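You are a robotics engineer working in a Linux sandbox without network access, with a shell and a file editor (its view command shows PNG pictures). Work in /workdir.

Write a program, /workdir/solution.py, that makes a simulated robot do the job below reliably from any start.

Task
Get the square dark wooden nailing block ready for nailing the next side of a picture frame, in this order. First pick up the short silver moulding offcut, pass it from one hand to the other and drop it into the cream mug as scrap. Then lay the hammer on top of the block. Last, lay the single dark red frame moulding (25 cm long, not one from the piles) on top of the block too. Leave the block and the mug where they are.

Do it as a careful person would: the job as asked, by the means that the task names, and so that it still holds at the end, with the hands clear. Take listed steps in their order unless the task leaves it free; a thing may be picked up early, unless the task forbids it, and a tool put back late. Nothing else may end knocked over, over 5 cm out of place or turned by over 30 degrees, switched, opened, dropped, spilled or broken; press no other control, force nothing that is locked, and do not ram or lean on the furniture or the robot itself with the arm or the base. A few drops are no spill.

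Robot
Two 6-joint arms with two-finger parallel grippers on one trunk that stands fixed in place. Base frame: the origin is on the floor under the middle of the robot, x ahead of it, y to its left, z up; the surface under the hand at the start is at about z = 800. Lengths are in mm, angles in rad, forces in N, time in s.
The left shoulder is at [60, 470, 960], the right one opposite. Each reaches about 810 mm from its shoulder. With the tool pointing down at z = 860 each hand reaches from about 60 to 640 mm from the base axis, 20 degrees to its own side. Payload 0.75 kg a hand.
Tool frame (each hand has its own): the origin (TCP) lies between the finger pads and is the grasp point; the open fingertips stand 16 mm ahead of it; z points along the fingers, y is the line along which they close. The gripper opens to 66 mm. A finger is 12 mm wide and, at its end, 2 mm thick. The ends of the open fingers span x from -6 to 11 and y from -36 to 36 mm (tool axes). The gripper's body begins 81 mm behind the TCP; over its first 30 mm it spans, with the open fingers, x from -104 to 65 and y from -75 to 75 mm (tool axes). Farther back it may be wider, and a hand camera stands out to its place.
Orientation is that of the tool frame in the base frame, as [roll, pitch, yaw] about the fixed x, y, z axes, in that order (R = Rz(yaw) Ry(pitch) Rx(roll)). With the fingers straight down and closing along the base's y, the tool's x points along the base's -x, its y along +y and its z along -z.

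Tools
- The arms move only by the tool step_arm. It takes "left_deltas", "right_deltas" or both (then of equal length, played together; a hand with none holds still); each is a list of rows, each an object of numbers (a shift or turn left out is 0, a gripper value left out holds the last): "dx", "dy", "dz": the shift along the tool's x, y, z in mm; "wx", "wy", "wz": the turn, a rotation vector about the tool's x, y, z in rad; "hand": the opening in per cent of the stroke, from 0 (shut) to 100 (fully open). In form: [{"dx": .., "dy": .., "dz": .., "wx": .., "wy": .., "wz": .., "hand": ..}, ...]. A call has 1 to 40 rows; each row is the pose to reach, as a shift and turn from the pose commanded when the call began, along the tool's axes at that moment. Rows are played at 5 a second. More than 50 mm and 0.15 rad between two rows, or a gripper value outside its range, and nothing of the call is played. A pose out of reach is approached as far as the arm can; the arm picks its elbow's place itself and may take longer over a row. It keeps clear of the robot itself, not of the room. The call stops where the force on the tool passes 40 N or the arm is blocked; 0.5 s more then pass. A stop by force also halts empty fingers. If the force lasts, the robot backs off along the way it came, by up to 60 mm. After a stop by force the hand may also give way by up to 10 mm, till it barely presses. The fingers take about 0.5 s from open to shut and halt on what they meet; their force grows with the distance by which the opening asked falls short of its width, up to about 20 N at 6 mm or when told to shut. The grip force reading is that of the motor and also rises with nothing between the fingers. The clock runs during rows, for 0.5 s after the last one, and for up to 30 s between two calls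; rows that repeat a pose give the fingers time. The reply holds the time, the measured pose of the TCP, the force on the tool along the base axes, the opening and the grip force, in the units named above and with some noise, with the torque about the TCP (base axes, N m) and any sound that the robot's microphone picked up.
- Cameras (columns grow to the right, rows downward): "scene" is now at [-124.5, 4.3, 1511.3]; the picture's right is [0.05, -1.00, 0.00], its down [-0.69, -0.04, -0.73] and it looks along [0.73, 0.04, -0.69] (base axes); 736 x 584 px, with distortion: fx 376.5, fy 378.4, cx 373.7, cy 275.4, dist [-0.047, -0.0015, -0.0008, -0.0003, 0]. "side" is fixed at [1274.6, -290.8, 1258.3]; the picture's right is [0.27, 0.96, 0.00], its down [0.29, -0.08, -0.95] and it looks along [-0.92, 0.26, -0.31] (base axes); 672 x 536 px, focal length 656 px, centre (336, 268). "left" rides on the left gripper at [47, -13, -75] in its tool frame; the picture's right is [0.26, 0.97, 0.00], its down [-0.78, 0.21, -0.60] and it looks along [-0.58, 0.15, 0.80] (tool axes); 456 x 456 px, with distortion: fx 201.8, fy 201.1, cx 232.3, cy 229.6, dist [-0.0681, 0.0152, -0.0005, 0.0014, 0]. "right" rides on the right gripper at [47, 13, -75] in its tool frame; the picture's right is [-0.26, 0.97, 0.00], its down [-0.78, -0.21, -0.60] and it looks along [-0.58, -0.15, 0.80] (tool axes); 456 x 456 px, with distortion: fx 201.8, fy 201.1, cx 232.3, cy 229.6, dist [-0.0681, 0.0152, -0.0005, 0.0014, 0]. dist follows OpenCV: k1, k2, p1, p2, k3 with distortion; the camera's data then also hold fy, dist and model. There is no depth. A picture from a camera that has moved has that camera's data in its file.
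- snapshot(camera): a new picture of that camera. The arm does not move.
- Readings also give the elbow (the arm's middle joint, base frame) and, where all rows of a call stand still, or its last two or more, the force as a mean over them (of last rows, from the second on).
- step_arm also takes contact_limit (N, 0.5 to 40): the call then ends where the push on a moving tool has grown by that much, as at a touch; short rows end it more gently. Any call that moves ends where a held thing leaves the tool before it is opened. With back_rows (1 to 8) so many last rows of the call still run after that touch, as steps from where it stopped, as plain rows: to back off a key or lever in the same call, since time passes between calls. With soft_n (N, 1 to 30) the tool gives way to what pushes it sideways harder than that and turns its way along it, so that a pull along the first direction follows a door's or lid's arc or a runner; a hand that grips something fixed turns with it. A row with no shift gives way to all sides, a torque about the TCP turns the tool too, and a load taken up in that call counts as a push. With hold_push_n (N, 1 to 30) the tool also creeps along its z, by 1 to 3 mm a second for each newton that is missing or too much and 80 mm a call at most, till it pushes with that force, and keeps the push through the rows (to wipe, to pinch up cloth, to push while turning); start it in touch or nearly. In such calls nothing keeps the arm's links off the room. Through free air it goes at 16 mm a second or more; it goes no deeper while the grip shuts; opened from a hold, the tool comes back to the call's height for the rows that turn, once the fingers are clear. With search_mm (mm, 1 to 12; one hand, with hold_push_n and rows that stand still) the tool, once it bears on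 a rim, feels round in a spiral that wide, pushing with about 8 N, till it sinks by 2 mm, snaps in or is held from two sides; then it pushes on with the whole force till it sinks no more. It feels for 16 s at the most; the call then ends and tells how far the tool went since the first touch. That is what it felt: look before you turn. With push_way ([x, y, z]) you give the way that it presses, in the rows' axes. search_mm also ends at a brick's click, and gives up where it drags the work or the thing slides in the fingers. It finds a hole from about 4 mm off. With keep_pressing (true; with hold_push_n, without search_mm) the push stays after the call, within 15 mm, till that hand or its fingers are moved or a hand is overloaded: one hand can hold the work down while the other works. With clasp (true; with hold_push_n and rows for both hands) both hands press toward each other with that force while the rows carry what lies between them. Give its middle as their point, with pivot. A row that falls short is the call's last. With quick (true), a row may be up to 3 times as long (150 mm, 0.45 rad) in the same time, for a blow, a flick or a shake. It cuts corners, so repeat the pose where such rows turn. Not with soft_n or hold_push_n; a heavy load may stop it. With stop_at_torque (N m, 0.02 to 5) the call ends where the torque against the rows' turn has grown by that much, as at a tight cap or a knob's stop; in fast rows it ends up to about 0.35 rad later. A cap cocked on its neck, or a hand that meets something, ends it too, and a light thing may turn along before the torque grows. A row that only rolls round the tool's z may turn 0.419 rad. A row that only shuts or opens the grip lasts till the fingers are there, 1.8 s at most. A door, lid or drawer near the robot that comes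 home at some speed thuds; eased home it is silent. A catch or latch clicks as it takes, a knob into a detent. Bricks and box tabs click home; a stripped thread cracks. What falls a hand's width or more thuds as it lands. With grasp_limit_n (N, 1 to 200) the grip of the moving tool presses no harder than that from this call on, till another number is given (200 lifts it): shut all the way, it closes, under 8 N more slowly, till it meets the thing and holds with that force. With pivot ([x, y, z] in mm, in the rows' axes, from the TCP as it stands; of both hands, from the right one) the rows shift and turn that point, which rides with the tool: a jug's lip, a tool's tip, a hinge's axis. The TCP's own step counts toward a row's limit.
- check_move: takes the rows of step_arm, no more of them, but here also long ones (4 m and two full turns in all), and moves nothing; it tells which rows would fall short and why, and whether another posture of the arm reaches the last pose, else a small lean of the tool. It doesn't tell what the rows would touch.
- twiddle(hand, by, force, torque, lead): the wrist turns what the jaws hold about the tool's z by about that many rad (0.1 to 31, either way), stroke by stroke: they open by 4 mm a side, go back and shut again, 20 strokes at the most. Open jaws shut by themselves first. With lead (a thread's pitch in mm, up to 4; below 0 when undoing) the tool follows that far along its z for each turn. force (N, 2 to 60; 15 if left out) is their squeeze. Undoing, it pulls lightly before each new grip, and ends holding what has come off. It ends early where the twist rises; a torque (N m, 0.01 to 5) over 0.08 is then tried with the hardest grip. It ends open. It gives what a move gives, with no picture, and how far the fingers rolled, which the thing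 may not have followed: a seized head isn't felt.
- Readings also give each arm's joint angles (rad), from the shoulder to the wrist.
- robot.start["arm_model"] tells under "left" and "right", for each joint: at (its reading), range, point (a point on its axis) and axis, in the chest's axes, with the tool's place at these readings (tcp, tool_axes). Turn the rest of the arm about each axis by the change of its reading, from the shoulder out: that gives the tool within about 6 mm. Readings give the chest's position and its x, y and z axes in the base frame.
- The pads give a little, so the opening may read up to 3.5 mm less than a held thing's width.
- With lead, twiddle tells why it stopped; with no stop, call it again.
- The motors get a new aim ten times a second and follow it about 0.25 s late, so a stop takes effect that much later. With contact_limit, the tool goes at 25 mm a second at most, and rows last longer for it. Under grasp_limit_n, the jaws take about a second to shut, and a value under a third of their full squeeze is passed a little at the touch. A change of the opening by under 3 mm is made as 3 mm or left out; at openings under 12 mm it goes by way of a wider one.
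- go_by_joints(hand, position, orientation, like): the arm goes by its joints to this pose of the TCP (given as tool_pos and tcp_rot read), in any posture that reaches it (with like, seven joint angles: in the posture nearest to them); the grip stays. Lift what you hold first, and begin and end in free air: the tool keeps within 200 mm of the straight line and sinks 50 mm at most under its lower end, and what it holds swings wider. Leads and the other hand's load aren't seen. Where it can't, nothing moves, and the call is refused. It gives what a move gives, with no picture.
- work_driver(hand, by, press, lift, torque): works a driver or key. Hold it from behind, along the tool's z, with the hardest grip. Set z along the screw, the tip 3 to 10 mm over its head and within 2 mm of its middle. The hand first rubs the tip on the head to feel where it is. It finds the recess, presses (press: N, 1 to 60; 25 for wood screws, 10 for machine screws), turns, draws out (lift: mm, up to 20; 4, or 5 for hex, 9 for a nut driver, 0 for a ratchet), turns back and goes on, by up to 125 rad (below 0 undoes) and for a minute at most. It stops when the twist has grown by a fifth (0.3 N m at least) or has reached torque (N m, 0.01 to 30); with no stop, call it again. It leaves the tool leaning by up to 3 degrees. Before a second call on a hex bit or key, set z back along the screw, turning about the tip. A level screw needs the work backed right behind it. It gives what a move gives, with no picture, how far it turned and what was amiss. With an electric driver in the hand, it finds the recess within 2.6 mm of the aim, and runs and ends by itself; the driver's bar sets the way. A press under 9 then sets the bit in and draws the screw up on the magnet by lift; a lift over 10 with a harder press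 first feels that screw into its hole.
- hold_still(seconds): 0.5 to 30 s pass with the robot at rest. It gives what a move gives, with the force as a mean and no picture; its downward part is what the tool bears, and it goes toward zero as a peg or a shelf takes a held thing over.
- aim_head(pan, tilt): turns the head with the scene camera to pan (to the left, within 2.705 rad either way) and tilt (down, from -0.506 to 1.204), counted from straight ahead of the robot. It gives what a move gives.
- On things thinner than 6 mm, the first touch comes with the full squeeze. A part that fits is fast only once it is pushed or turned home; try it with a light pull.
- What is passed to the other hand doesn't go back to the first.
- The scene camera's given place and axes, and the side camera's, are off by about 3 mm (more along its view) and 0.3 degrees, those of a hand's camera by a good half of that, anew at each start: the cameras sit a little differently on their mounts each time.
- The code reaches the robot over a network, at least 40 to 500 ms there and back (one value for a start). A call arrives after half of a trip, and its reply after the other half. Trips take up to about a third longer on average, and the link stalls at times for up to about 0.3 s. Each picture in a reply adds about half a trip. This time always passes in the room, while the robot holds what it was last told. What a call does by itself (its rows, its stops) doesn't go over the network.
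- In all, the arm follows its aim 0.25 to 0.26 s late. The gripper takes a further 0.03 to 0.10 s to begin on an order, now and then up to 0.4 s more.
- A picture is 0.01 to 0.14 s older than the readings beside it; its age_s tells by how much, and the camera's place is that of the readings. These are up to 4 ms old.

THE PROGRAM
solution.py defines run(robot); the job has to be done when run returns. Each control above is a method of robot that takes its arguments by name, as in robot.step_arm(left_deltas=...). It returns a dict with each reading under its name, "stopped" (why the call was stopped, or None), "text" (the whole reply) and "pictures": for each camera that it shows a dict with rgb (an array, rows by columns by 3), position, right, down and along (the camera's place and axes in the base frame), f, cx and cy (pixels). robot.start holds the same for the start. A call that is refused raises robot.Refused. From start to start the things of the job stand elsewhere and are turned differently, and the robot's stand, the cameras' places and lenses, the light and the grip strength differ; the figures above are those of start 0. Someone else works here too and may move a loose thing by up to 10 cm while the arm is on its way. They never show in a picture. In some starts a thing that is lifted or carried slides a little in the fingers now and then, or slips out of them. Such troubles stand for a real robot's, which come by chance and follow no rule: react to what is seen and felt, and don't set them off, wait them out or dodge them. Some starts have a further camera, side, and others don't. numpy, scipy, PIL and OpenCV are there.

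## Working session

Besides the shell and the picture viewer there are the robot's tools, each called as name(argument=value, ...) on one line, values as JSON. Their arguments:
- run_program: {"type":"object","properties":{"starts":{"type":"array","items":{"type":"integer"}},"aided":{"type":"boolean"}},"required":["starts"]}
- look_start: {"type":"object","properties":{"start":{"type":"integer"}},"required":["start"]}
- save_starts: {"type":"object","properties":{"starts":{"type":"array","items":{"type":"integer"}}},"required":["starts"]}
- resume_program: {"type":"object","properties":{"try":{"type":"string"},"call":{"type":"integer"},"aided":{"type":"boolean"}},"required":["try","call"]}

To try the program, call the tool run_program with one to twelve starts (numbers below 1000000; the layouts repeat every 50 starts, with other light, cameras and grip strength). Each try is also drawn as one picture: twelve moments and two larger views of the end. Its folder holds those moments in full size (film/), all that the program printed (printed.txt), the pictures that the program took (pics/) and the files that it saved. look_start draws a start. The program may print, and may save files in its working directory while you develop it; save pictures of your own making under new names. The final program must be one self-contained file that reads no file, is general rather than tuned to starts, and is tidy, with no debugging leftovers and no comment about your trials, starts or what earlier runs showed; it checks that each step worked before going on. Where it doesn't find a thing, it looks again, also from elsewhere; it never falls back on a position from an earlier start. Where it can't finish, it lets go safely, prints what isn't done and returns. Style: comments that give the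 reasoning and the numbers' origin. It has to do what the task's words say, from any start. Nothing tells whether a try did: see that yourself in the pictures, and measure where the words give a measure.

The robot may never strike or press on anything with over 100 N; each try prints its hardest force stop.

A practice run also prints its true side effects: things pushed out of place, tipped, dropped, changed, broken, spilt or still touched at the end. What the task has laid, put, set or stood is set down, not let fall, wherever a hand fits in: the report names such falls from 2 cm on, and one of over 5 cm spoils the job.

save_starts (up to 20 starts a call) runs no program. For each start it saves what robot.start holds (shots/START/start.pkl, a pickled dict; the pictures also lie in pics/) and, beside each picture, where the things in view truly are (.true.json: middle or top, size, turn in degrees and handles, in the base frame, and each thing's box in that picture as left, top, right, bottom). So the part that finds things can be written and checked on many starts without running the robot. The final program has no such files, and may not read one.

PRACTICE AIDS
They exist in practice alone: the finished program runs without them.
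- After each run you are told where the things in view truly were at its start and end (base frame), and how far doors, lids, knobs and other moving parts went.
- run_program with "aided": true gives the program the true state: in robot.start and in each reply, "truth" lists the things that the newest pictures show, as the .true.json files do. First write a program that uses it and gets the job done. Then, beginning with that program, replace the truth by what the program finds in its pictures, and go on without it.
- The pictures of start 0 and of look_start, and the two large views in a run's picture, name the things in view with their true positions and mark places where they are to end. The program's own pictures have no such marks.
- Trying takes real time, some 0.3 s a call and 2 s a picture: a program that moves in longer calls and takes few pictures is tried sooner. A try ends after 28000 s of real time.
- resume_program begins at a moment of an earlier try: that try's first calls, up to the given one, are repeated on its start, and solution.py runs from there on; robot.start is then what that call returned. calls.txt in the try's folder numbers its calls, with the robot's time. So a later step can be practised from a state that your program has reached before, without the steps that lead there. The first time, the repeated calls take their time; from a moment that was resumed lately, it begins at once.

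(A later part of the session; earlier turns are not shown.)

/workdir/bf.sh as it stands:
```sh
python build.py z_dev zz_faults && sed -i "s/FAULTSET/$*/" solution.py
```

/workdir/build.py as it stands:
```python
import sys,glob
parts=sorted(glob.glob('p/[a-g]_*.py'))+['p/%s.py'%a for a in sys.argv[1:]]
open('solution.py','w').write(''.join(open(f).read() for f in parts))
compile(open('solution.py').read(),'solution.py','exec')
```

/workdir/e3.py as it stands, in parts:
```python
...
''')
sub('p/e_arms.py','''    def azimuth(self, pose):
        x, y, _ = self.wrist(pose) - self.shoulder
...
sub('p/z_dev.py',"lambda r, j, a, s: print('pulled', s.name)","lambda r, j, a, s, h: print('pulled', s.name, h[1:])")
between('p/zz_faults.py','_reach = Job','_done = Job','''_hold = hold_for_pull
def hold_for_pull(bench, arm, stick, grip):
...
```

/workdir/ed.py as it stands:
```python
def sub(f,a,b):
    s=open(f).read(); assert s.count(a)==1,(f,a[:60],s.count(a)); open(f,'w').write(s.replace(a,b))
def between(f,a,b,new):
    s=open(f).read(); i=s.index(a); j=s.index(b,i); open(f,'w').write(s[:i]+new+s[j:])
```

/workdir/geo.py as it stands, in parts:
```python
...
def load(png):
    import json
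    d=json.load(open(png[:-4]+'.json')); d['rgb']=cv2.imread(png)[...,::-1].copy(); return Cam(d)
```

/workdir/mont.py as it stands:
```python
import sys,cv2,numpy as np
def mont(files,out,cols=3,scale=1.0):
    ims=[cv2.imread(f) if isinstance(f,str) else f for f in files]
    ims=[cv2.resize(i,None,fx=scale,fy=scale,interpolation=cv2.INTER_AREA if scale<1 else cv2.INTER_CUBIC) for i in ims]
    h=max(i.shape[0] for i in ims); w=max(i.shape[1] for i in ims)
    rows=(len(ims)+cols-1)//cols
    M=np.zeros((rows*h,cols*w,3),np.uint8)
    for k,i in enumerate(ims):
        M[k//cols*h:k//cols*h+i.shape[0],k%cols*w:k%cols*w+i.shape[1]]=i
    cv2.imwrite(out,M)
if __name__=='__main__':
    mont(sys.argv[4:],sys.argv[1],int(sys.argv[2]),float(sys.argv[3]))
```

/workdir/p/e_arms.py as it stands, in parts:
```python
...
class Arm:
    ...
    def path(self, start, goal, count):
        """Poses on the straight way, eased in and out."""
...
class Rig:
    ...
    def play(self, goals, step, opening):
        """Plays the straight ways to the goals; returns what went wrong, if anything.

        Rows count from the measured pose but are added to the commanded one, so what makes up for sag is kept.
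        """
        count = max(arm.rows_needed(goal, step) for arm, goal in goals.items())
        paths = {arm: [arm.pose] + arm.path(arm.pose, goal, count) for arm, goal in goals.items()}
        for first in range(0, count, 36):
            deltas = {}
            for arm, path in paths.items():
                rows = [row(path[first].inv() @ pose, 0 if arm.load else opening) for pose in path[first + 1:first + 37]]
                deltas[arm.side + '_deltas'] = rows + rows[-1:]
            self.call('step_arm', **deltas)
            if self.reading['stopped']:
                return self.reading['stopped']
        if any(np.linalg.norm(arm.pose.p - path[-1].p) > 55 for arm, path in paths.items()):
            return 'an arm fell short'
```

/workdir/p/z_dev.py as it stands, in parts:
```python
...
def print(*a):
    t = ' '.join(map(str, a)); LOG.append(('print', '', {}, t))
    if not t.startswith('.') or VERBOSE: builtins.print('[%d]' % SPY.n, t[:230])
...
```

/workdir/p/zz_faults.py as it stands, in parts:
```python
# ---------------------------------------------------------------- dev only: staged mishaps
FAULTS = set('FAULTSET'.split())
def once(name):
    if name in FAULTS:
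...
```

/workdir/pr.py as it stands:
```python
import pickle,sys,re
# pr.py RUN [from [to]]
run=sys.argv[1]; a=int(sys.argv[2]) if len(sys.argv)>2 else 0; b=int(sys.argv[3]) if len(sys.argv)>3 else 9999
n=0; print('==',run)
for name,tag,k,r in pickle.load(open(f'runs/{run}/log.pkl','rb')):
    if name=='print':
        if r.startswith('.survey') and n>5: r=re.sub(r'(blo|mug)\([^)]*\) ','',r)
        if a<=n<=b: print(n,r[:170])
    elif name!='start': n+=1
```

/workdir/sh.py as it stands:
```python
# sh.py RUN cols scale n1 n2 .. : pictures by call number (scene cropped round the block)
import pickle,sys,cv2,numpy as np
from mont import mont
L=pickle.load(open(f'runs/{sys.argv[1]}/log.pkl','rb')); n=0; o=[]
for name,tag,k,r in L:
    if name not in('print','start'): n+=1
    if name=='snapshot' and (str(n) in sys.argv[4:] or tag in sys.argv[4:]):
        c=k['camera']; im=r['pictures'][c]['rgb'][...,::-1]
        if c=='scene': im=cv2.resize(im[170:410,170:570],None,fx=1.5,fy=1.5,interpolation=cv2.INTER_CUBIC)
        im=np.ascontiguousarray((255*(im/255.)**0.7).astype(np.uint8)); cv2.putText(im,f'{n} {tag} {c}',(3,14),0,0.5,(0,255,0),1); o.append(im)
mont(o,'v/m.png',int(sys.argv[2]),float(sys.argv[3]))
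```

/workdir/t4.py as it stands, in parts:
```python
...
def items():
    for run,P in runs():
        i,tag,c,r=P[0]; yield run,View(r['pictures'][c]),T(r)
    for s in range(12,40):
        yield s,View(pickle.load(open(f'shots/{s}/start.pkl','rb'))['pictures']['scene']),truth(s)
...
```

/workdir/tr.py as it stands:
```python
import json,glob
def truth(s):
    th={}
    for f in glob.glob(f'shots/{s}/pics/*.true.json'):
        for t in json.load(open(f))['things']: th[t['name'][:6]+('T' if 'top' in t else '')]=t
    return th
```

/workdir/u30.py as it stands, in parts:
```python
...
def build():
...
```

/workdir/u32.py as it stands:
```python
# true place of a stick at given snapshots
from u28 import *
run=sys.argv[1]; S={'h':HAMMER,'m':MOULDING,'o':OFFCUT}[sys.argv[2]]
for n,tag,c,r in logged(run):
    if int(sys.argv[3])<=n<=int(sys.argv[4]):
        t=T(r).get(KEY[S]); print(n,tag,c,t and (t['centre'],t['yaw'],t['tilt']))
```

run_program(starts=[51,64,70,75], aided=true)

```text
start 51: the program ran to its end; ended at 211 s after 102 calls; force stops 0; side effects: none; picture: runs/022_start51/film.png
truly, at the start (base frame, mm): silver moulding offcut middle [299.0, 399.0, 809.0], turned -2.0 degrees; mug middle [279.0, -286.0, 847.0], turned -65.0 degrees; hammer middle [584.0, -248.0, 810.0], turned -61.0 degrees; nailing block top [522.0, 50.0, 830.0], turned -91.0 degrees; twenty-five centimetre red frame moulding middle [503.0, 356.0, 809.0], turned -125.0 degrees; nailing block middle [530.0, 50.0, 818.0], turned -90.0 degrees
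truly, at the end (base frame, mm): silver moulding offcut middle [282.0, -271.0, 837.0], turned -6.0 degrees; mug middle [279.0, -286.0, 847.0], turned -66.0 degrees; hammer middle [584.0, -248.0, 810.0], turned -61.0 degrees; nailing block top [522.0, 50.0, 830.0], turned -91.0 degrees; twenty-five centimetre red frame moulding middle [503.0, 356.0, 809.0], turned -125.0 degrees; drill speed switch middle [423.0, -537.0, 826.0], slid to 0.0 (shut 0.0, open 10.0); cordless drill middle [423.0, -610.0, 825.0], turned -3.0 degrees; charcoal picture frame middle [294.0, -624.0, 827.0], turned -92.0 degrees; drill trigger middle [448.0, -608.0, 825.0], slid to -0.0 (shut 0.0, open 8.0); black picture frame middle [292.0, -622.0, 809.0], turned -90.0 degrees; drill clutch ring middle [487.0, -568.0, 825.0], turned to -0.0 degrees (shut 0.0, open 288.0); drill chuck middle [520.0, -570.0, 824.0], turned to -0.0 degrees (shut 0.0, open 360.0); rear battery catch middle [385.0, -699.0, 826.0], turned to -0.0 degrees (shut 0.0, open 10.0); drill battery middle [414.0, -699.0, 825.0], turned -3.0 degrees; black spacer strip middle [566.0, -671.0, 803.0], turned -161.0 degrees; black spacer strip middle [581.0, -655.0, 803.0], turned -161.0 degrees
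truly, parts that move: drill speed switch slides from 0 (shut) to 10 (open) mm: 0 at the start, 0 to 0 on the way, 0 at the end; drill trigger slides from 0 (shut) to 8 (open) mm: -0 at the start, -0 to -0 on the way, -0 at the end; drill clutch ring turns from 0 (shut) to 288 (open) degrees: -0 at the start, -0 to -0 on the way, -0 at the end; drill chuck turns from 0 (shut) to 360 (open) degrees: -0 at the start, -0 to -0 on the way, -0 at the end; rear battery catch turns from 0 (shut) to 10 (open) degrees: -0 at the start, -0 to -0 on the way, -0 at the end; front clamp screw turns from 0 (shut) to 1440 (open) degrees: 0 at the start, 0 to 0 on the way, 0 at the end; red mini drawer slides from 0 (shut) to 88 (open) mm: 0 at the start, 0 to 0 on the way, 0 at the end; blue mini drawer slides from 0 (shut) to 88 (open) mm: -0 at the start, -0 to -0 on the way, -0 at the end
[34] FAULT offcut
[37] Setback: the silver offcut slipped in the right hand.
[55] pulled silver offcut (0, 4)
[102] Done.
[102] t 210.8 cpu 19

start 64: the program ran to its end; ended at 196 s after 133 calls; force stops 0; side effects: offcut was dropped, not set down; picture: runs/022_start64/film.png
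truly, at the start (base frame, mm): silver moulding offcut middle [303.0, 388.0, 809.0], turned -150.0 degrees; mug middle [330.0, -239.0, 847.0], turned -57.0 degrees; hammer middle [539.0, -225.0, 810.0], turned -135.0 degrees; nailing block top [522.0, 50.0, 830.0], turned -91.0 degrees; twenty-five centimetre red frame moulding middle [454.0, 312.0, 809.0], turned 101.0 degrees; nailing block middle [530.0, 50.0, 818.0], turned -90.0 degrees
truly, at the end (base frame, mm): silver moulding offcut middle [193.0, 46.0, 55.0], turned -124.0 degrees; mug middle [330.0, -239.0, 847.0], turned -57.0 degrees; hammer middle [539.0, -225.0, 810.0], turned -135.0 degrees; nailing block top [522.0, 50.0, 830.0], turned -91.0 degrees; twenty-five centimetre red frame moulding middle [454.0, 312.0, 809.0], turned 101.0 degrees; drill speed switch middle [423.0, -537.0, 826.0], slid to 0.0 (shut 0.0, open 10.0); cordless drill middle [423.0, -610.0, 825.0], turned -3.0 degrees; charcoal picture frame middle [294.0, -624.0, 827.0], turned -92.0 degrees; drill trigger middle [448.0, -608.0, 825.0], slid to -0.0 (shut 0.0, open 8.0); drill clutch ring middle [487.0, -568.0, 825.0], turned to -0.0 degrees (shut 0.0, open 288.0); black picture frame middle [292.0, -622.0, 809.0], turned -90.0 degrees; drill chuck middle [520.0, -570.0, 824.0], turned to -0.0 degrees (shut 0.0, open 360.0); rear battery catch middle [385.0, -699.0, 826.0], turned to -0.0 degrees (shut 0.0, open 10.0); drill battery middle [414.0, -699.0, 825.0], turned -3.0 degrees; black spacer strip middle [566.0, -671.0, 803.0], turned -161.0 degrees; black spacer strip middle [581.0, -655.0, 803.0], turned -161.0 degrees
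truly, parts that move: drill speed switch slides from 0 (shut) to 10 (open) mm: 0 at the start, 0 to 0 on the way, 0 at the end; drill trigger slides from 0 (shut) to 8 (open) mm: -0 at the start, -0 to -0 on the way, -0 at the end; drill clutch ring turns from 0 (shut) to 288 (open) degrees: -0 at the start, -0 to -0 on the way, -0 at the end; drill chuck turns from 0 (shut) to 360 (open) degrees: -0 at the start, -0 to -0 on the way, -0 at the end; rear battery catch turns from 0 (shut) to 10 (open) degrees: -0 at the start, -0 to -0 on the way, -0 at the end; front clamp screw turns from 0 (shut) to 1440 (open) degrees: 0 at the start, 0 to 0 on the way, 0 at the end; red mini drawer slides from 0 (shut) to 88 (open) mm: 0 at the start, 0 to 0 on the way, 0 at the end; blue mini drawer slides from 0 (shut) to 88 (open) mm: -0 at the start, -0 to -0 on the way, -0 at the end
] !! pick ["right hand out of reach, approached as far as the arm can: row 1 (row 1: the arm would meet the robot's body; "]
[95] !! pick ["right hand out of reach, approached as far as the arm can: row 1 (row 1: the arm would meet the robot's body; "]
[96] !! pick ["right hand out of reach, approached as far as the arm can: row 1 (row 1: the arm would meet the robot's body; "]
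[97] !! pick ["right hand out of reach, approached as far as the arm can: row 1 (row 1: the arm would meet the robot's body; "]
[98] !! pick ["right hand out of reach, approached as far as the arm can: row 1 (row 1: the arm would meet the robot's body; "]
[99] !! pick ["right hand out of reach, approached as far as the arm can: row 1 (row 1: the arm would meet the robot's body; "]
[100] !! pick ["right hand out of reach, approached as far as the arm can: row 1 (row 1: the arm would meet the robot's body; "]
[101] !! pick ["right hand out of reach, approached as far as the arm can: row 1 (row 1: the arm would meet the robot's body; "]
[102] !! pick ["right hand out of reach, approached as far as the arm can: row 1 (row 1: the arm would meet the robot's body; "]
[103] !! pick ["right hand out of reach, approached as far as the arm can: row 1 (row 1: the arm would meet the robot's body; "]
[104] !! pick ["right hand out of reach, approached as far as the arm can: row 1 (row 1: the arm would meet the robot's body; "]
[105] !! pick ["right hand out of reach, approached as far as the arm can: row 1 (row 1: the arm would meet the robot's body; "]
[106] !! pick ["right hand out of reach, approached as far as the arm can: row 1 (row 1: the arm would meet the robot's body; "]
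[107] !! pick ["right hand out of reach, approached as far as the arm can: row 1 (row 1: the arm would meet the robot's body; "]
[108] !! pick ["right hand out of reach, approached as far as the arm can: row 1 (row 1: the arm would meet the robot's body; "]
[109] Setback: the fingers did not close on the silver offcut as planned.
[114] Setback: the right hand does not reach that far.
[117] Setback: the right hand does not reach that far.
[120] Setback: the right hand does not reach that far.
[123] Setback: the right hand does not reach that far.
[126] Setback: the right hand does not reach that far.
[129] Setback: the right hand does not reach that far.
[133] Not done: the offcut from hand to hand and into the mug; the hammer onto the block; the moulding onto the block; the last check of the hammer.
[133] t 195.5 cpu 38

start 70: the program ran to its end; ended at 140 s after 91 calls; force stops 0; side effects: none; picture: runs/022_start70/film.png
truly, at the start (base frame, mm): silver moulding offcut middle [352.0, 413.0, 809.0], turned 113.0 degrees; mug middle [317.0, -359.0, 847.0], turned -129.0 degrees; hammer middle [548.0, -264.0, 810.0], turned -134.0 degrees; nailing block top [522.0, 0.0, 830.0], turned -91.0 degrees; twenty-five centimetre red frame moulding middle [560.0, 225.0, 809.0], turned -5.0 degrees; nailing block middle [530.0, 0.0, 818.0], turned -90.0 degrees; drill speed switch middle [423.0, -587.0, 826.0], slid to 0.0 (shut 0.0, open 10.0)
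truly, at the end (base frame, mm): silver moulding offcut middle [321.0, -353.0, 838.0], turned 52.0 degrees; mug middle [317.0, -359.0, 847.0], turned -128.0 degrees; hammer middle [548.0, -264.0, 810.0], turned -134.0 degrees; nailing block top [522.0, 0.0, 830.0], turned -91.0 degrees; twenty-five centimetre red frame moulding middle [560.0, 225.0, 809.0], turned -5.0 degrees; drill speed switch middle [423.0, -587.0, 826.0], slid to 0.0 (shut 0.0, open 10.0); cordless drill middle [423.0, -660.0, 825.0], turned -3.0 degrees; charcoal picture frame middle [294.0, -674.0, 827.0], turned -92.0 degrees; drill clutch ring middle [487.0, -618.0, 825.0], turned to -0.0 degrees (shut 0.0, open 288.0); drill trigger middle [448.0, -657.0, 825.0], slid to -0.0 (shut 0.0, open 8.0); black picture frame middle [292.0, -672.0, 809.0], turned -90.0 degrees; drill chuck middle [520.0, -620.0, 824.0], turned to -0.0 degrees (shut 0.0, open 360.0); rear battery catch middle [386.0, -749.0, 826.0], turned to -0.0 degrees (shut 0.0, open 10.0); drill battery middle [414.0, -749.0, 825.0], turned -3.0 degrees; front clamp screw middle [508.0, 710.0, 823.0], turned to 0.0 degrees (shut 0.0, open 1440.0); front clamp jaw middle [560.0, 710.0, 821.0], slid to 0.0 (shut 0.0, open 12.0)
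truly, parts that move: drill speed switch slides from 0 (shut) to 10 (open) mm: 0 at the start, 0 to 0 on the way, 0 at the end; drill clutch ring turns from 0 (shut) to 288 (open) degrees: -0 at the start, -0 to -0 on the way, -0 at the end; drill trigger slides from 0 (shut) to 8 (open) mm: -0 at the start, -0 to -0 on the way, -0 at the end; drill chuck turns from 0 (shut) to 360 (open) degrees: -0 at the start, -0 to -0 on the way, -0 at the end; rear battery catch turns from 0 (shut) to 10 (open) degrees: -0 at the start, -0 to -0 on the way, -0 at the end; front clamp screw turns from 0 (shut) to 1440 (open) degrees: 0 at the start, 0 to 0 on the way, 0 at the end; front clamp jaw slides from 0 (shut) to 12 (open) mm: 0 at the start, 0 to 0 on the way, 0 at the end; red mini drawer slides from 0 (shut) to 88 (open) mm: 0 at the start, 0 to 0 on the way, 0 at the end
[43] FAULT offcut
[46] Setback: the silver offcut slipped in the right hand.
[91] Done.
[91] t 139.9 cpu 16

start 75: the program ran to its end; ended at 148 s after 98 calls; force stops 0; side effects: none; picture: runs/022_start75/film.png
truly, at the start (base frame, mm): silver moulding offcut middle [363.0, 397.0, 809.0], turned -22.0 degrees; mug middle [283.0, -170.0, 847.0], turned 108.0 degrees; hammer middle [544.0, -253.0, 810.0], turned -45.0 degrees; nailing block top [522.0, 50.0, 830.0], turned -91.0 degrees; twenty-five centimetre red frame moulding middle [558.0, 270.0, 809.0], turned -5.0 degrees; nailing block middle [530.0, 50.0, 818.0], turned -90.0 degrees
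truly, at the end (base frame, mm): silver moulding offcut middle [279.0, -187.0, 837.0], turned 12.0 degrees; mug middle [284.0, -169.0, 847.0], turned 108.0 degrees; hammer middle [544.0, -253.0, 810.0], turned -45.0 degrees; nailing block top [522.0, 50.0, 830.0], turned -91.0 degrees; twenty-five centimetre red frame moulding middle [558.0, 270.0, 809.0], turned -5.0 degrees; drill speed switch middle [423.0, -537.0, 826.0], slid to 0.0 (shut 0.0, open 10.0); cordless drill middle [423.0, -610.0, 825.0], turned -3.0 degrees; charcoal picture frame middle [294.0, -624.0, 827.0], turned -92.0 degrees; drill trigger middle [448.0, -607.0, 825.0], slid to -0.0 (shut 0.0, open 8.0); drill clutch ring middle [487.0, -568.0, 825.0], turned to -0.0 degrees (shut 0.0, open 288.0); black picture frame middle [292.0, -622.0, 809.0], turned -90.0 degrees; drill chuck middle [520.0, -570.0, 824.0], turned to -0.0 degrees (shut 0.0, open 360.0); rear battery catch middle [386.0, -699.0, 826.0], turned to -0.0 degrees (shut 0.0, open 10.0); drill battery middle [414.0, -699.0, 825.0], turned -3.0 degrees; black spacer strip middle [566.0, -670.0, 803.0], turned -161.0 degrees; black spacer strip middle [582.0, -655.0, 803.0], turned -161.0 degrees
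truly, parts that move: drill speed switch slides from 0 (shut) to 10 (open) mm: 0 at the start, 0 to 0 on the way, 0 at the end; drill trigger slides from 0 (shut) to 8 (open) mm: -0 at the start, -0 to -0 on the way, -0 at the end; drill clutch ring turns from 0 (shut) to 288 (open) degrees: -0 at the start, -0 to -0 on the way, -0 at the end; drill chuck turns from 0 (shut) to 360 (open) degrees: -0 at the start, -0 to -0 on the way, -0 at the end; rear battery catch turns from 0 (shut) to 10 (open) degrees: -0 at the start, -0 to -0 on the way, -0 at the end; blue mini drawer slides from 0 (shut) to 88 (open) mm: -0 at the start, -0 to -0 on the way, -0 at the end; red mini drawer slides from 0 (shut) to 88 (open) mm: 0 at the start, 0 to 0 on the way, 0 at the end; front clamp screw turns from 0 (shut) to 1440 (open) degrees: 0 at the start, 0 to 0 on the way, 0 at the end
[46] FAULT offcut
[49] Setback: the silver offcut slipped in the right hand.
[98] Done.
[98] t 148.2 cpu 16
```

```bash
cd /workdir; python pr.py 022_start64 28 135 | cut -c1-220 | awk 'NR<32 || NR>52'; python u32.py 022_start64 o 30 135
```

```text
== 022_start64
33 .offer [16. -7. 14.] q0.92/0.5
39 .offer [18. -5. 12.] q0.90/0.5
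49 FAULT offcut
50 !! fumble ['heard: thud']
51 .load [ 7.  0. 76.] q0.76/0.2
52 Setback: the silver offcut slipped in the right hand.
56 .survey ham(-4 0 0 y-1 r0|t0) red(5 -5 0 y-0 r0|t0) q0.98/1.0 q1.00/1.0 q0.50/1.0 q1.00/1.0 q1.00/1.0 mug False
66 .look sil(-72 -21 760 y-143 r90|t0) q0.75/0.9
68 .look sil(-61 -23 760 y-142 r90|t0) q0.62/0.9
70 .look sil(-36 -12 760 y-142 r90|t0) q0.62/0.9
71 !! come_down ["right hand out of reach, approached as far as the arm can: row 1 (row 1: the arm would meet the robot's body; "]
72 !! come_down ["right hand out of reach, approached as far as the arm can: row 1 (row 1: the arm would meet the robot's body; "]
73 !! come_down ["right hand out of reach, approached as far as the arm can: row 1 (row 1: the arm would meet the robot's body; "]
74 !! come_down ["right hand out of reach, approached as far as the arm can: row 1 (row 1: the arm would meet the robot's body; "]
75 .look sil(-32 -11 760 y-142 r90|t0) q0.62/0.8
76 !! pick ["right hand out of reach, approached as far as the arm can: row 1 (row 1: the arm would meet the robot's body; "]
77 !! pick ["right hand out of reach, approached as far as the arm can: row 1 (row 1: the arm would meet the robot's body; "]
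78 !! pick ["right hand out of reach, approached as far as the arm can: row 1 (row 1: the arm would meet the robot's body; "]
79 !! pick ["right hand out of reach, approached as far as the arm can: row 1 (row 1: the arm would meet the robot's body; "]
80 !! pick ["right hand out of reach, approached as far as the arm can: row 1 (row 1: the arm would meet the robot's body; "]
81 !! pick ["right hand out of reach, approached as far as the arm can: row 1 (row 1: the arm would meet the robot's body; "]
82 !! pick ["right hand out of reach, approached as far as the arm can: row 1 (row 1: the arm would meet the robot's body; "]
83 !! pick ["right hand out of reach, approached as far as the arm can: row 1 (row 1: the arm would meet the robot's body; "]
84 !! pick ["right hand out of reach, approached as far as the arm can: row 1 (row 1: the arm would meet the robot's body; "]
85 !! pick ["right hand out of reach, approached as far as the arm can: row 1 (row 1: the arm would meet the robot's body; "]
86 !! pick ["right hand out of reach, approached as far as the arm can: row 1 (row 1: the arm would meet the robot's body; "]
87 !! pick ["right hand out of reach, approached as far as the arm can: row 1 (row 1: the arm would meet the robot's body; "]
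88 !! pick ["right hand out of reach, approached as far as the arm can: row 1 (row 1: the arm would meet the robot's body; "]
89 !! pick ["right hand out of reach, approached as far as the arm can: row 1 (row 1: the arm would meet the robot's body; "]
90 !! pick ["right hand out of reach, approached as far as the arm can: row 1 (row 1: the arm would meet the robot's body; "]
114 .survey sil(-737 173 760 y35 r90|t0) ham(-4 1 0 y-1 r0|t0) red(5 -5 0 y-0 r0|t0) q0.99/1.0 q1.00/1.0 q0.49/1.0 q1.00/1.0 q1.00/1.0 q0.85/1.0 mug False
114 .pull_closer setback []
114 Setback: the right hand does not reach that far.
117 .survey sil(-742 168 760 y38 r90|t0) ham(-4 1 0 y-1 r0|t0) red(5 -5 0 y-0 r0|t0) q0.99/1.0 q1.00/1.0 q0.49/1.0 q1.00/1.0 q1.00/1.0 q0.89/1.0 mug False
117 .pull_closer setback []
117 Setback: the right hand does not reach that far.
120 .survey sil(-736 174 760 y35 r90|t0) ham(-4 1 0 y-1 r0|t0) red(5 -5 0 y-0 r0|t0) q1.00/1.0 q1.00/1.0 q0.48/1.0 q1.00/1.0 q1.00/1.0 q0.84/1.0 mug False
120 .pull_closer setback []
120 Setback: the right hand does not reach that far.
123 .survey sil(-736 175 760 y35 r90|t0) ham(-4 1 0 y-1 r0|t0) red(5 -5 0 y-0 r0|t0) q1.00/1.0 q1.00/1.0 q0.47/1.0 q1.00/1.0 q1.00/1.0 q0.84/1.0 mug False
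123 .pull_closer setback []
123 Setback: the right hand does not reach that far.
126 .survey sil(-736 175 760 y35 r90|t0) ham(-4 1 0 y-1 r0|t0) red(5 -5 0 y-0 r0|t0) q1.00/1.0 q1.00/1.0 q0.48/1.0 q1.00/1.0 q1.00/1.0 q0.84/1.0 mug False
126 .pull_closer setback []
126 Setback: the right hand does not reach that far.
129 .survey sil(-736 175 760 y35 r90|t0) ham(-4 1 0 y-1 r0|t0) red(5 -5 0 y-0 r0|t0) q1.00/1.0 q1.00/1.0 q0.50/1.0 q1.00/1.0 q1.00/1.0 q0.84/1.0 mug False
129 .pull_closer setback []
129 Setback: the right hand does not reach that far.
132 .survey sil(-741 167 760 y39 r90|t0) ham(-4 1 0 y-1 r0|t0) red(5 -5 0 y-0 r0|t0) q1.00/1.0 q1.00/1.0 q0.49/1.0 q1.00/1.0 q1.00/1.0 q0.87/1.0 mug False
133 Not done: the offcut from hand to hand and into the mug; the hammer onto the block; the moulding onto the block; the last check of the hammer.
133 t 195.5 cpu 38
33 look_at_offer right ([299.0, 72.0, 895.0], 83.0, 49)
39 look_at_offer right ([299.0, 72.0, 895.0], 83.0, 49)
51 look_at_load right ([193.0, 46.0, 55.0], -124.0, 0)
56 survey scene ([193.0, 46.0, 55.0], -124.0, 0)
59 other_views scene ([193.0, 46.0, 55.0], -124.0, 0)
61 other_views scene ([193.0, 46.0, 55.0], -124.0, 0)
63 other_views left ([193.0, 46.0, 55.0], -124.0, 0)
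66 look_at_stick right ([193.0, 46.0, 55.0], -124.0, 0)
68 look_at_stick right ([193.0, 46.0, 55.0], -124.0, 0)
70 look_at_stick right ([193.0, 46.0, 55.0], -124.0, 0)
75 look_at_stick right ([193.0, 46.0, 55.0], -124.0, 0)
114 survey scene ([193.0, 46.0, 55.0], -124.0, 0)
117 survey scene ([193.0, 46.0, 55.0], -124.0, 0)
120 survey scene ([193.0, 46.0, 55.0], -124.0, 0)
123 survey scene ([193.0, 46.0, 55.0], -124.0, 0)
126 survey scene ([193.0, 46.0, 55.0], -124.0, 0)
129 survey scene ([193.0, 46.0, 55.0], -124.0, 0)
132 survey scene ([193.0, 46.0, 55.0], -124.0, 0)
```

```bash
cd /workdir && for r in 018_start51 018_start64 018_start70 018_start75 022_start51 022_start70 022_start75; do echo $r; python u32.py $r o 0 75 | grep -A1 -E "look_at_offer" | tail -2;  python u32.py $r o 30 75 | grep survey | head -1; done; python sh.py 022_start64 4 0.9 33 63 66 70
```

```text
018_start51
35 look_at_offer right ([303.0, 70.0, 903.0], -96.0, 55)
43 look_at_load right ([335.0, 58.0, 809.0], -61.0, 180)
48 survey scene ([335.0, 58.0, 809.0], -61.0, 180)
018_start64
40 look_at_offer right ([300.0, 74.0, 894.0], 82.0, 49)
53 look_at_load right ([252.0, 191.0, 9.0], 22.0, 180)
58 survey scene ([252.0, 191.0, 9.0], 22.0, 180)
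018_start70
37 look_at_offer right ([310.0, 18.0, 903.0], 96.0, 49)
48 look_at_load right ([342.0, 10.0, 809.0], 106.0, 180)
53 survey scene ([342.0, 10.0, 809.0], 106.0, 180)
018_start75
40 look_at_offer right ([308.0, 80.0, 898.0], -88.0, 52)
47 look_at_load right ([361.0, 84.0, 809.0], -22.0, 0)
52 survey scene ([361.0, 84.0, 809.0], -22.0, 0)
022_start51
29 look_at_offer right ([302.0, 73.0, 899.0], -95.0, 55)
36 look_at_load right ([363.0, 62.0, 815.0], -48.0, 90)
41 survey scene ([363.0, 62.0, 815.0], -48.0, 90)
022_start70
35 look_at_offer right ([310.0, 20.0, 902.0], 93.0, 49)
45 look_at_load right ([277.0, -6.0, 809.0], 57.0, 180)
50 survey scene ([277.0, -6.0, 809.0], 57.0, 180)
022_start75
41 look_at_offer right ([308.0, 82.0, 896.0], -88.0, 52)
48 look_at_load right ([340.0, 79.0, 809.0], -5.0, 180)
53 survey scene ([340.0, 79.0, 809.0], -5.0, 180)
```

View /workdir/v/m.png

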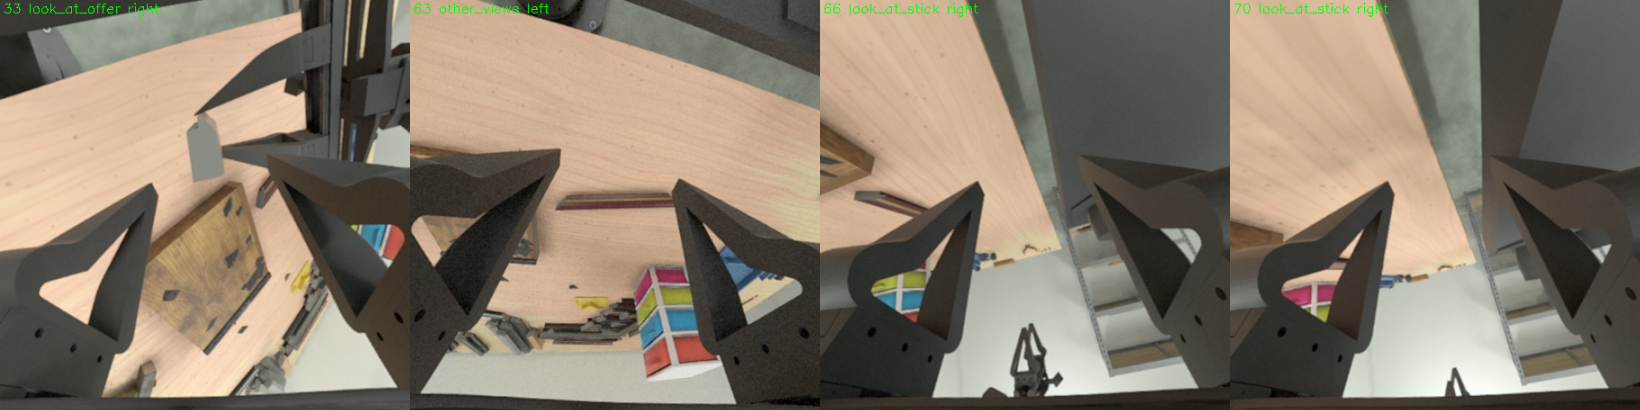

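```bash
cd /workdir && cat > u37.py <<'E'
import pickle,glob,os,sys
for d in sorted(glob.glob('runs/'+(sys.argv[1] if len(sys.argv)>1 else '0[012]*'))):
    if not os.path.exists(d+'/log.pkl') or d[5:8]<'009': continue
    L=pickle.load(open(d+'/log.pkl','rb')); n=0; fault=-99; last=None
    for name,tag,k,r in L:
        if name not in('print','start'): n+=1
        if name=='step_arm': last=(tag,r)
        if name=='print' and r.startswith('FAULT'): fault=n
        if name=='print' and r.startswith('Setback') and ('slipped' in r or 'left the tool' in r) and n-fault>8:
            s='left' if 'left hand' in r else 'right'
            print(d[5:],n,last[0],last[1][s+'_tool_pos'],last[1][s+'_gripper_width'],r[9:60])
E
python u37.py
```

```text
009_start17 14 pick [418.0, 484.2, 875.2] 0.0 the silver offcut slipped in the left hand.
009_start3 219 pick [387.5, 305.5, 884.9] 28.6 stopped in row 8 (left hand): the held thing left t
010_start5 111 pick [470.9, 348.3, 878.2] 0.0 the red moulding slipped in the left hand.
015_start23 15 pick [335.2, 308.6, 886.0] 0.0 the silver offcut slipped in the left hand.
015_start23 32 pick [315.6, 317.8, 891.2] 0.0 the silver offcut slipped in the left hand.
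015_start27 18 hand_over [301.6, 268.2, 904.9] 0.0 the silver offcut slipped in the left hand.
016_start29 77 pick [576.1, -164.1, 873.9] 0.0 the hammer slipped in the right hand.
016_start30 117 pick [368.2, 159.3, 878.4] 0.0 the red moulding slipped in the left hand.
017_start36 105 pick [573.4, 319.5, 869.8] 0.0 the red moulding slipped in the left hand.
017_start58 84 pick [637.2, -144.8, 902.0] 0.0 the hammer slipped in the right hand.
017_start87 16 pick [362.1, 485.9, 875.0] 0.0 the silver offcut slipped in the left hand.
017_start87 94 pick [626.7, -202.1, 860.6] 0.0 the hammer slipped in the right hand.
018_start70 70 pick [339.2, -10.7, 857.2] 0.0 the silver offcut slipped in the right hand.
018_start70 205 pick [271.9, -275.3, 889.4] 0.0 the silver offcut slipped in the right hand.
018_start75 64 pull_closer [353.5, 69.2, 836.3] 0.0 stopped in row 4 (right hand): the held thing left 
019_start60 60 pick [547.4, -152.4, 867.9] 0.0 the hammer slipped in the right hand.
019_start60 78 pick [528.0, -160.1, 865.5] 0.0 the hammer slipped in the right hand.
021_start52 61 pick [456.4, 298.0, 898.9] 0.0 the red moulding slipped in the left hand.
```

```bash
cd /workdir && cat > u38.py <<'E'
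import pickle,glob,os,sys,collections,re
C=collections.Counter()
for d in sorted(glob.glob('runs/0[12]*')):
    if not os.path.exists(d+'/log.pkl') or d[5:8]<'014': continue
    for name,tag,k,r in pickle.load(open(d+'/log.pkl','rb')):
        if name=='step_arm' and 'out of reach' in r['text']:
            l=[l for l in r['text'].split('\n') if 'out of reach' in l][0]
            C[(d[5:] if 'meet' in l else '',tag,re.sub(r'[-\d.]+','#',l)[:230])]+=1
for k,v in C.items(): print(v,k)
E
python u38.py
```

```text
1 ('', 'lay_on_block', "right hand out of reach, approached as far as the arm can: row # (row #: the arm can't take that pose from this posture; short by # mm and # rad)")
2 ('', 'drop_into_mug', 'right hand out of reach, approached as far as the arm can: row # (row #: joint # at its end (# is at the shoulder); short by # mm and # rad)')
4 ('022_start64', 'come_down', "right hand out of reach, approached as far as the arm can: row # (row #: the arm would meet the robot's body; short by # mm and # rad)")
33 ('022_start64', 'pick', "right hand out of reach, approached as far as the arm can: row # (row #: the arm would meet the robot's body; short by # mm and # rad)")
```

```bash
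cd /workdir && cat > e4.py <<'E'
from ed import *
sub('p/e_arms.py','''                return self.reading['stopped']
        if any(''','''                return self.reading['stopped']
            if 'would meet' in self.reading['text']:
                return 'an arm would meet the robot'
        if any(''')
sub('p/zz_faults.py',"FAULTS = set('FAULTSET'.split())\n","""FAULTS = set(); _run2 = run
def run(robot):
    m = next(t for t in robot.start['truth'] if t['name'] == 'mug')['centre']; table = FAULTSET
    FAULTS.update(table[min(table, key=lambda k: abs(k[0] - m[0]) + abs(k[1] - m[1]))].split(',')); _run2(robot)
""")
E
python e4.py && cat > bf.py <<'E'
# bf.py START:flag,flag ... : dev build with staged faults per layout
import sys,os
from tr import truth
t={tuple(truth(int(a.split(':')[0])%50)['mug']['centre'][:2]):a.split(':')[1] for a in sys.argv[1:]}
os.system('python build.py z_dev zz_faults'); s=open('solution.py').read(); open('solution.py','w').write(s.replace('FAULTSET',repr(t))); print(t)
E
rm bf.sh; python bf.py 53:only,setdown,miss_sil 55:only,rim 56:only,rim 59:only,overmug 61:skip,block_ham,block_red 62:skip,miss_blo,miss_mug,miss_red,miss2_red,miss3_red,pull_ham
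```

```text
{(352.0, -217.0): 'only,setdown,miss_sil', (342.0, -281.0): 'only,rim', (354.0, -318.0): 'only,rim', (296.0, -190.0): 'only,overmug', (303.0, -405.0): 'skip,block_ham,block_red', (359.0, -271.0): 'skip,miss_blo,miss_mug,miss_red,miss2_red,miss3_red,pull_ham'}
```

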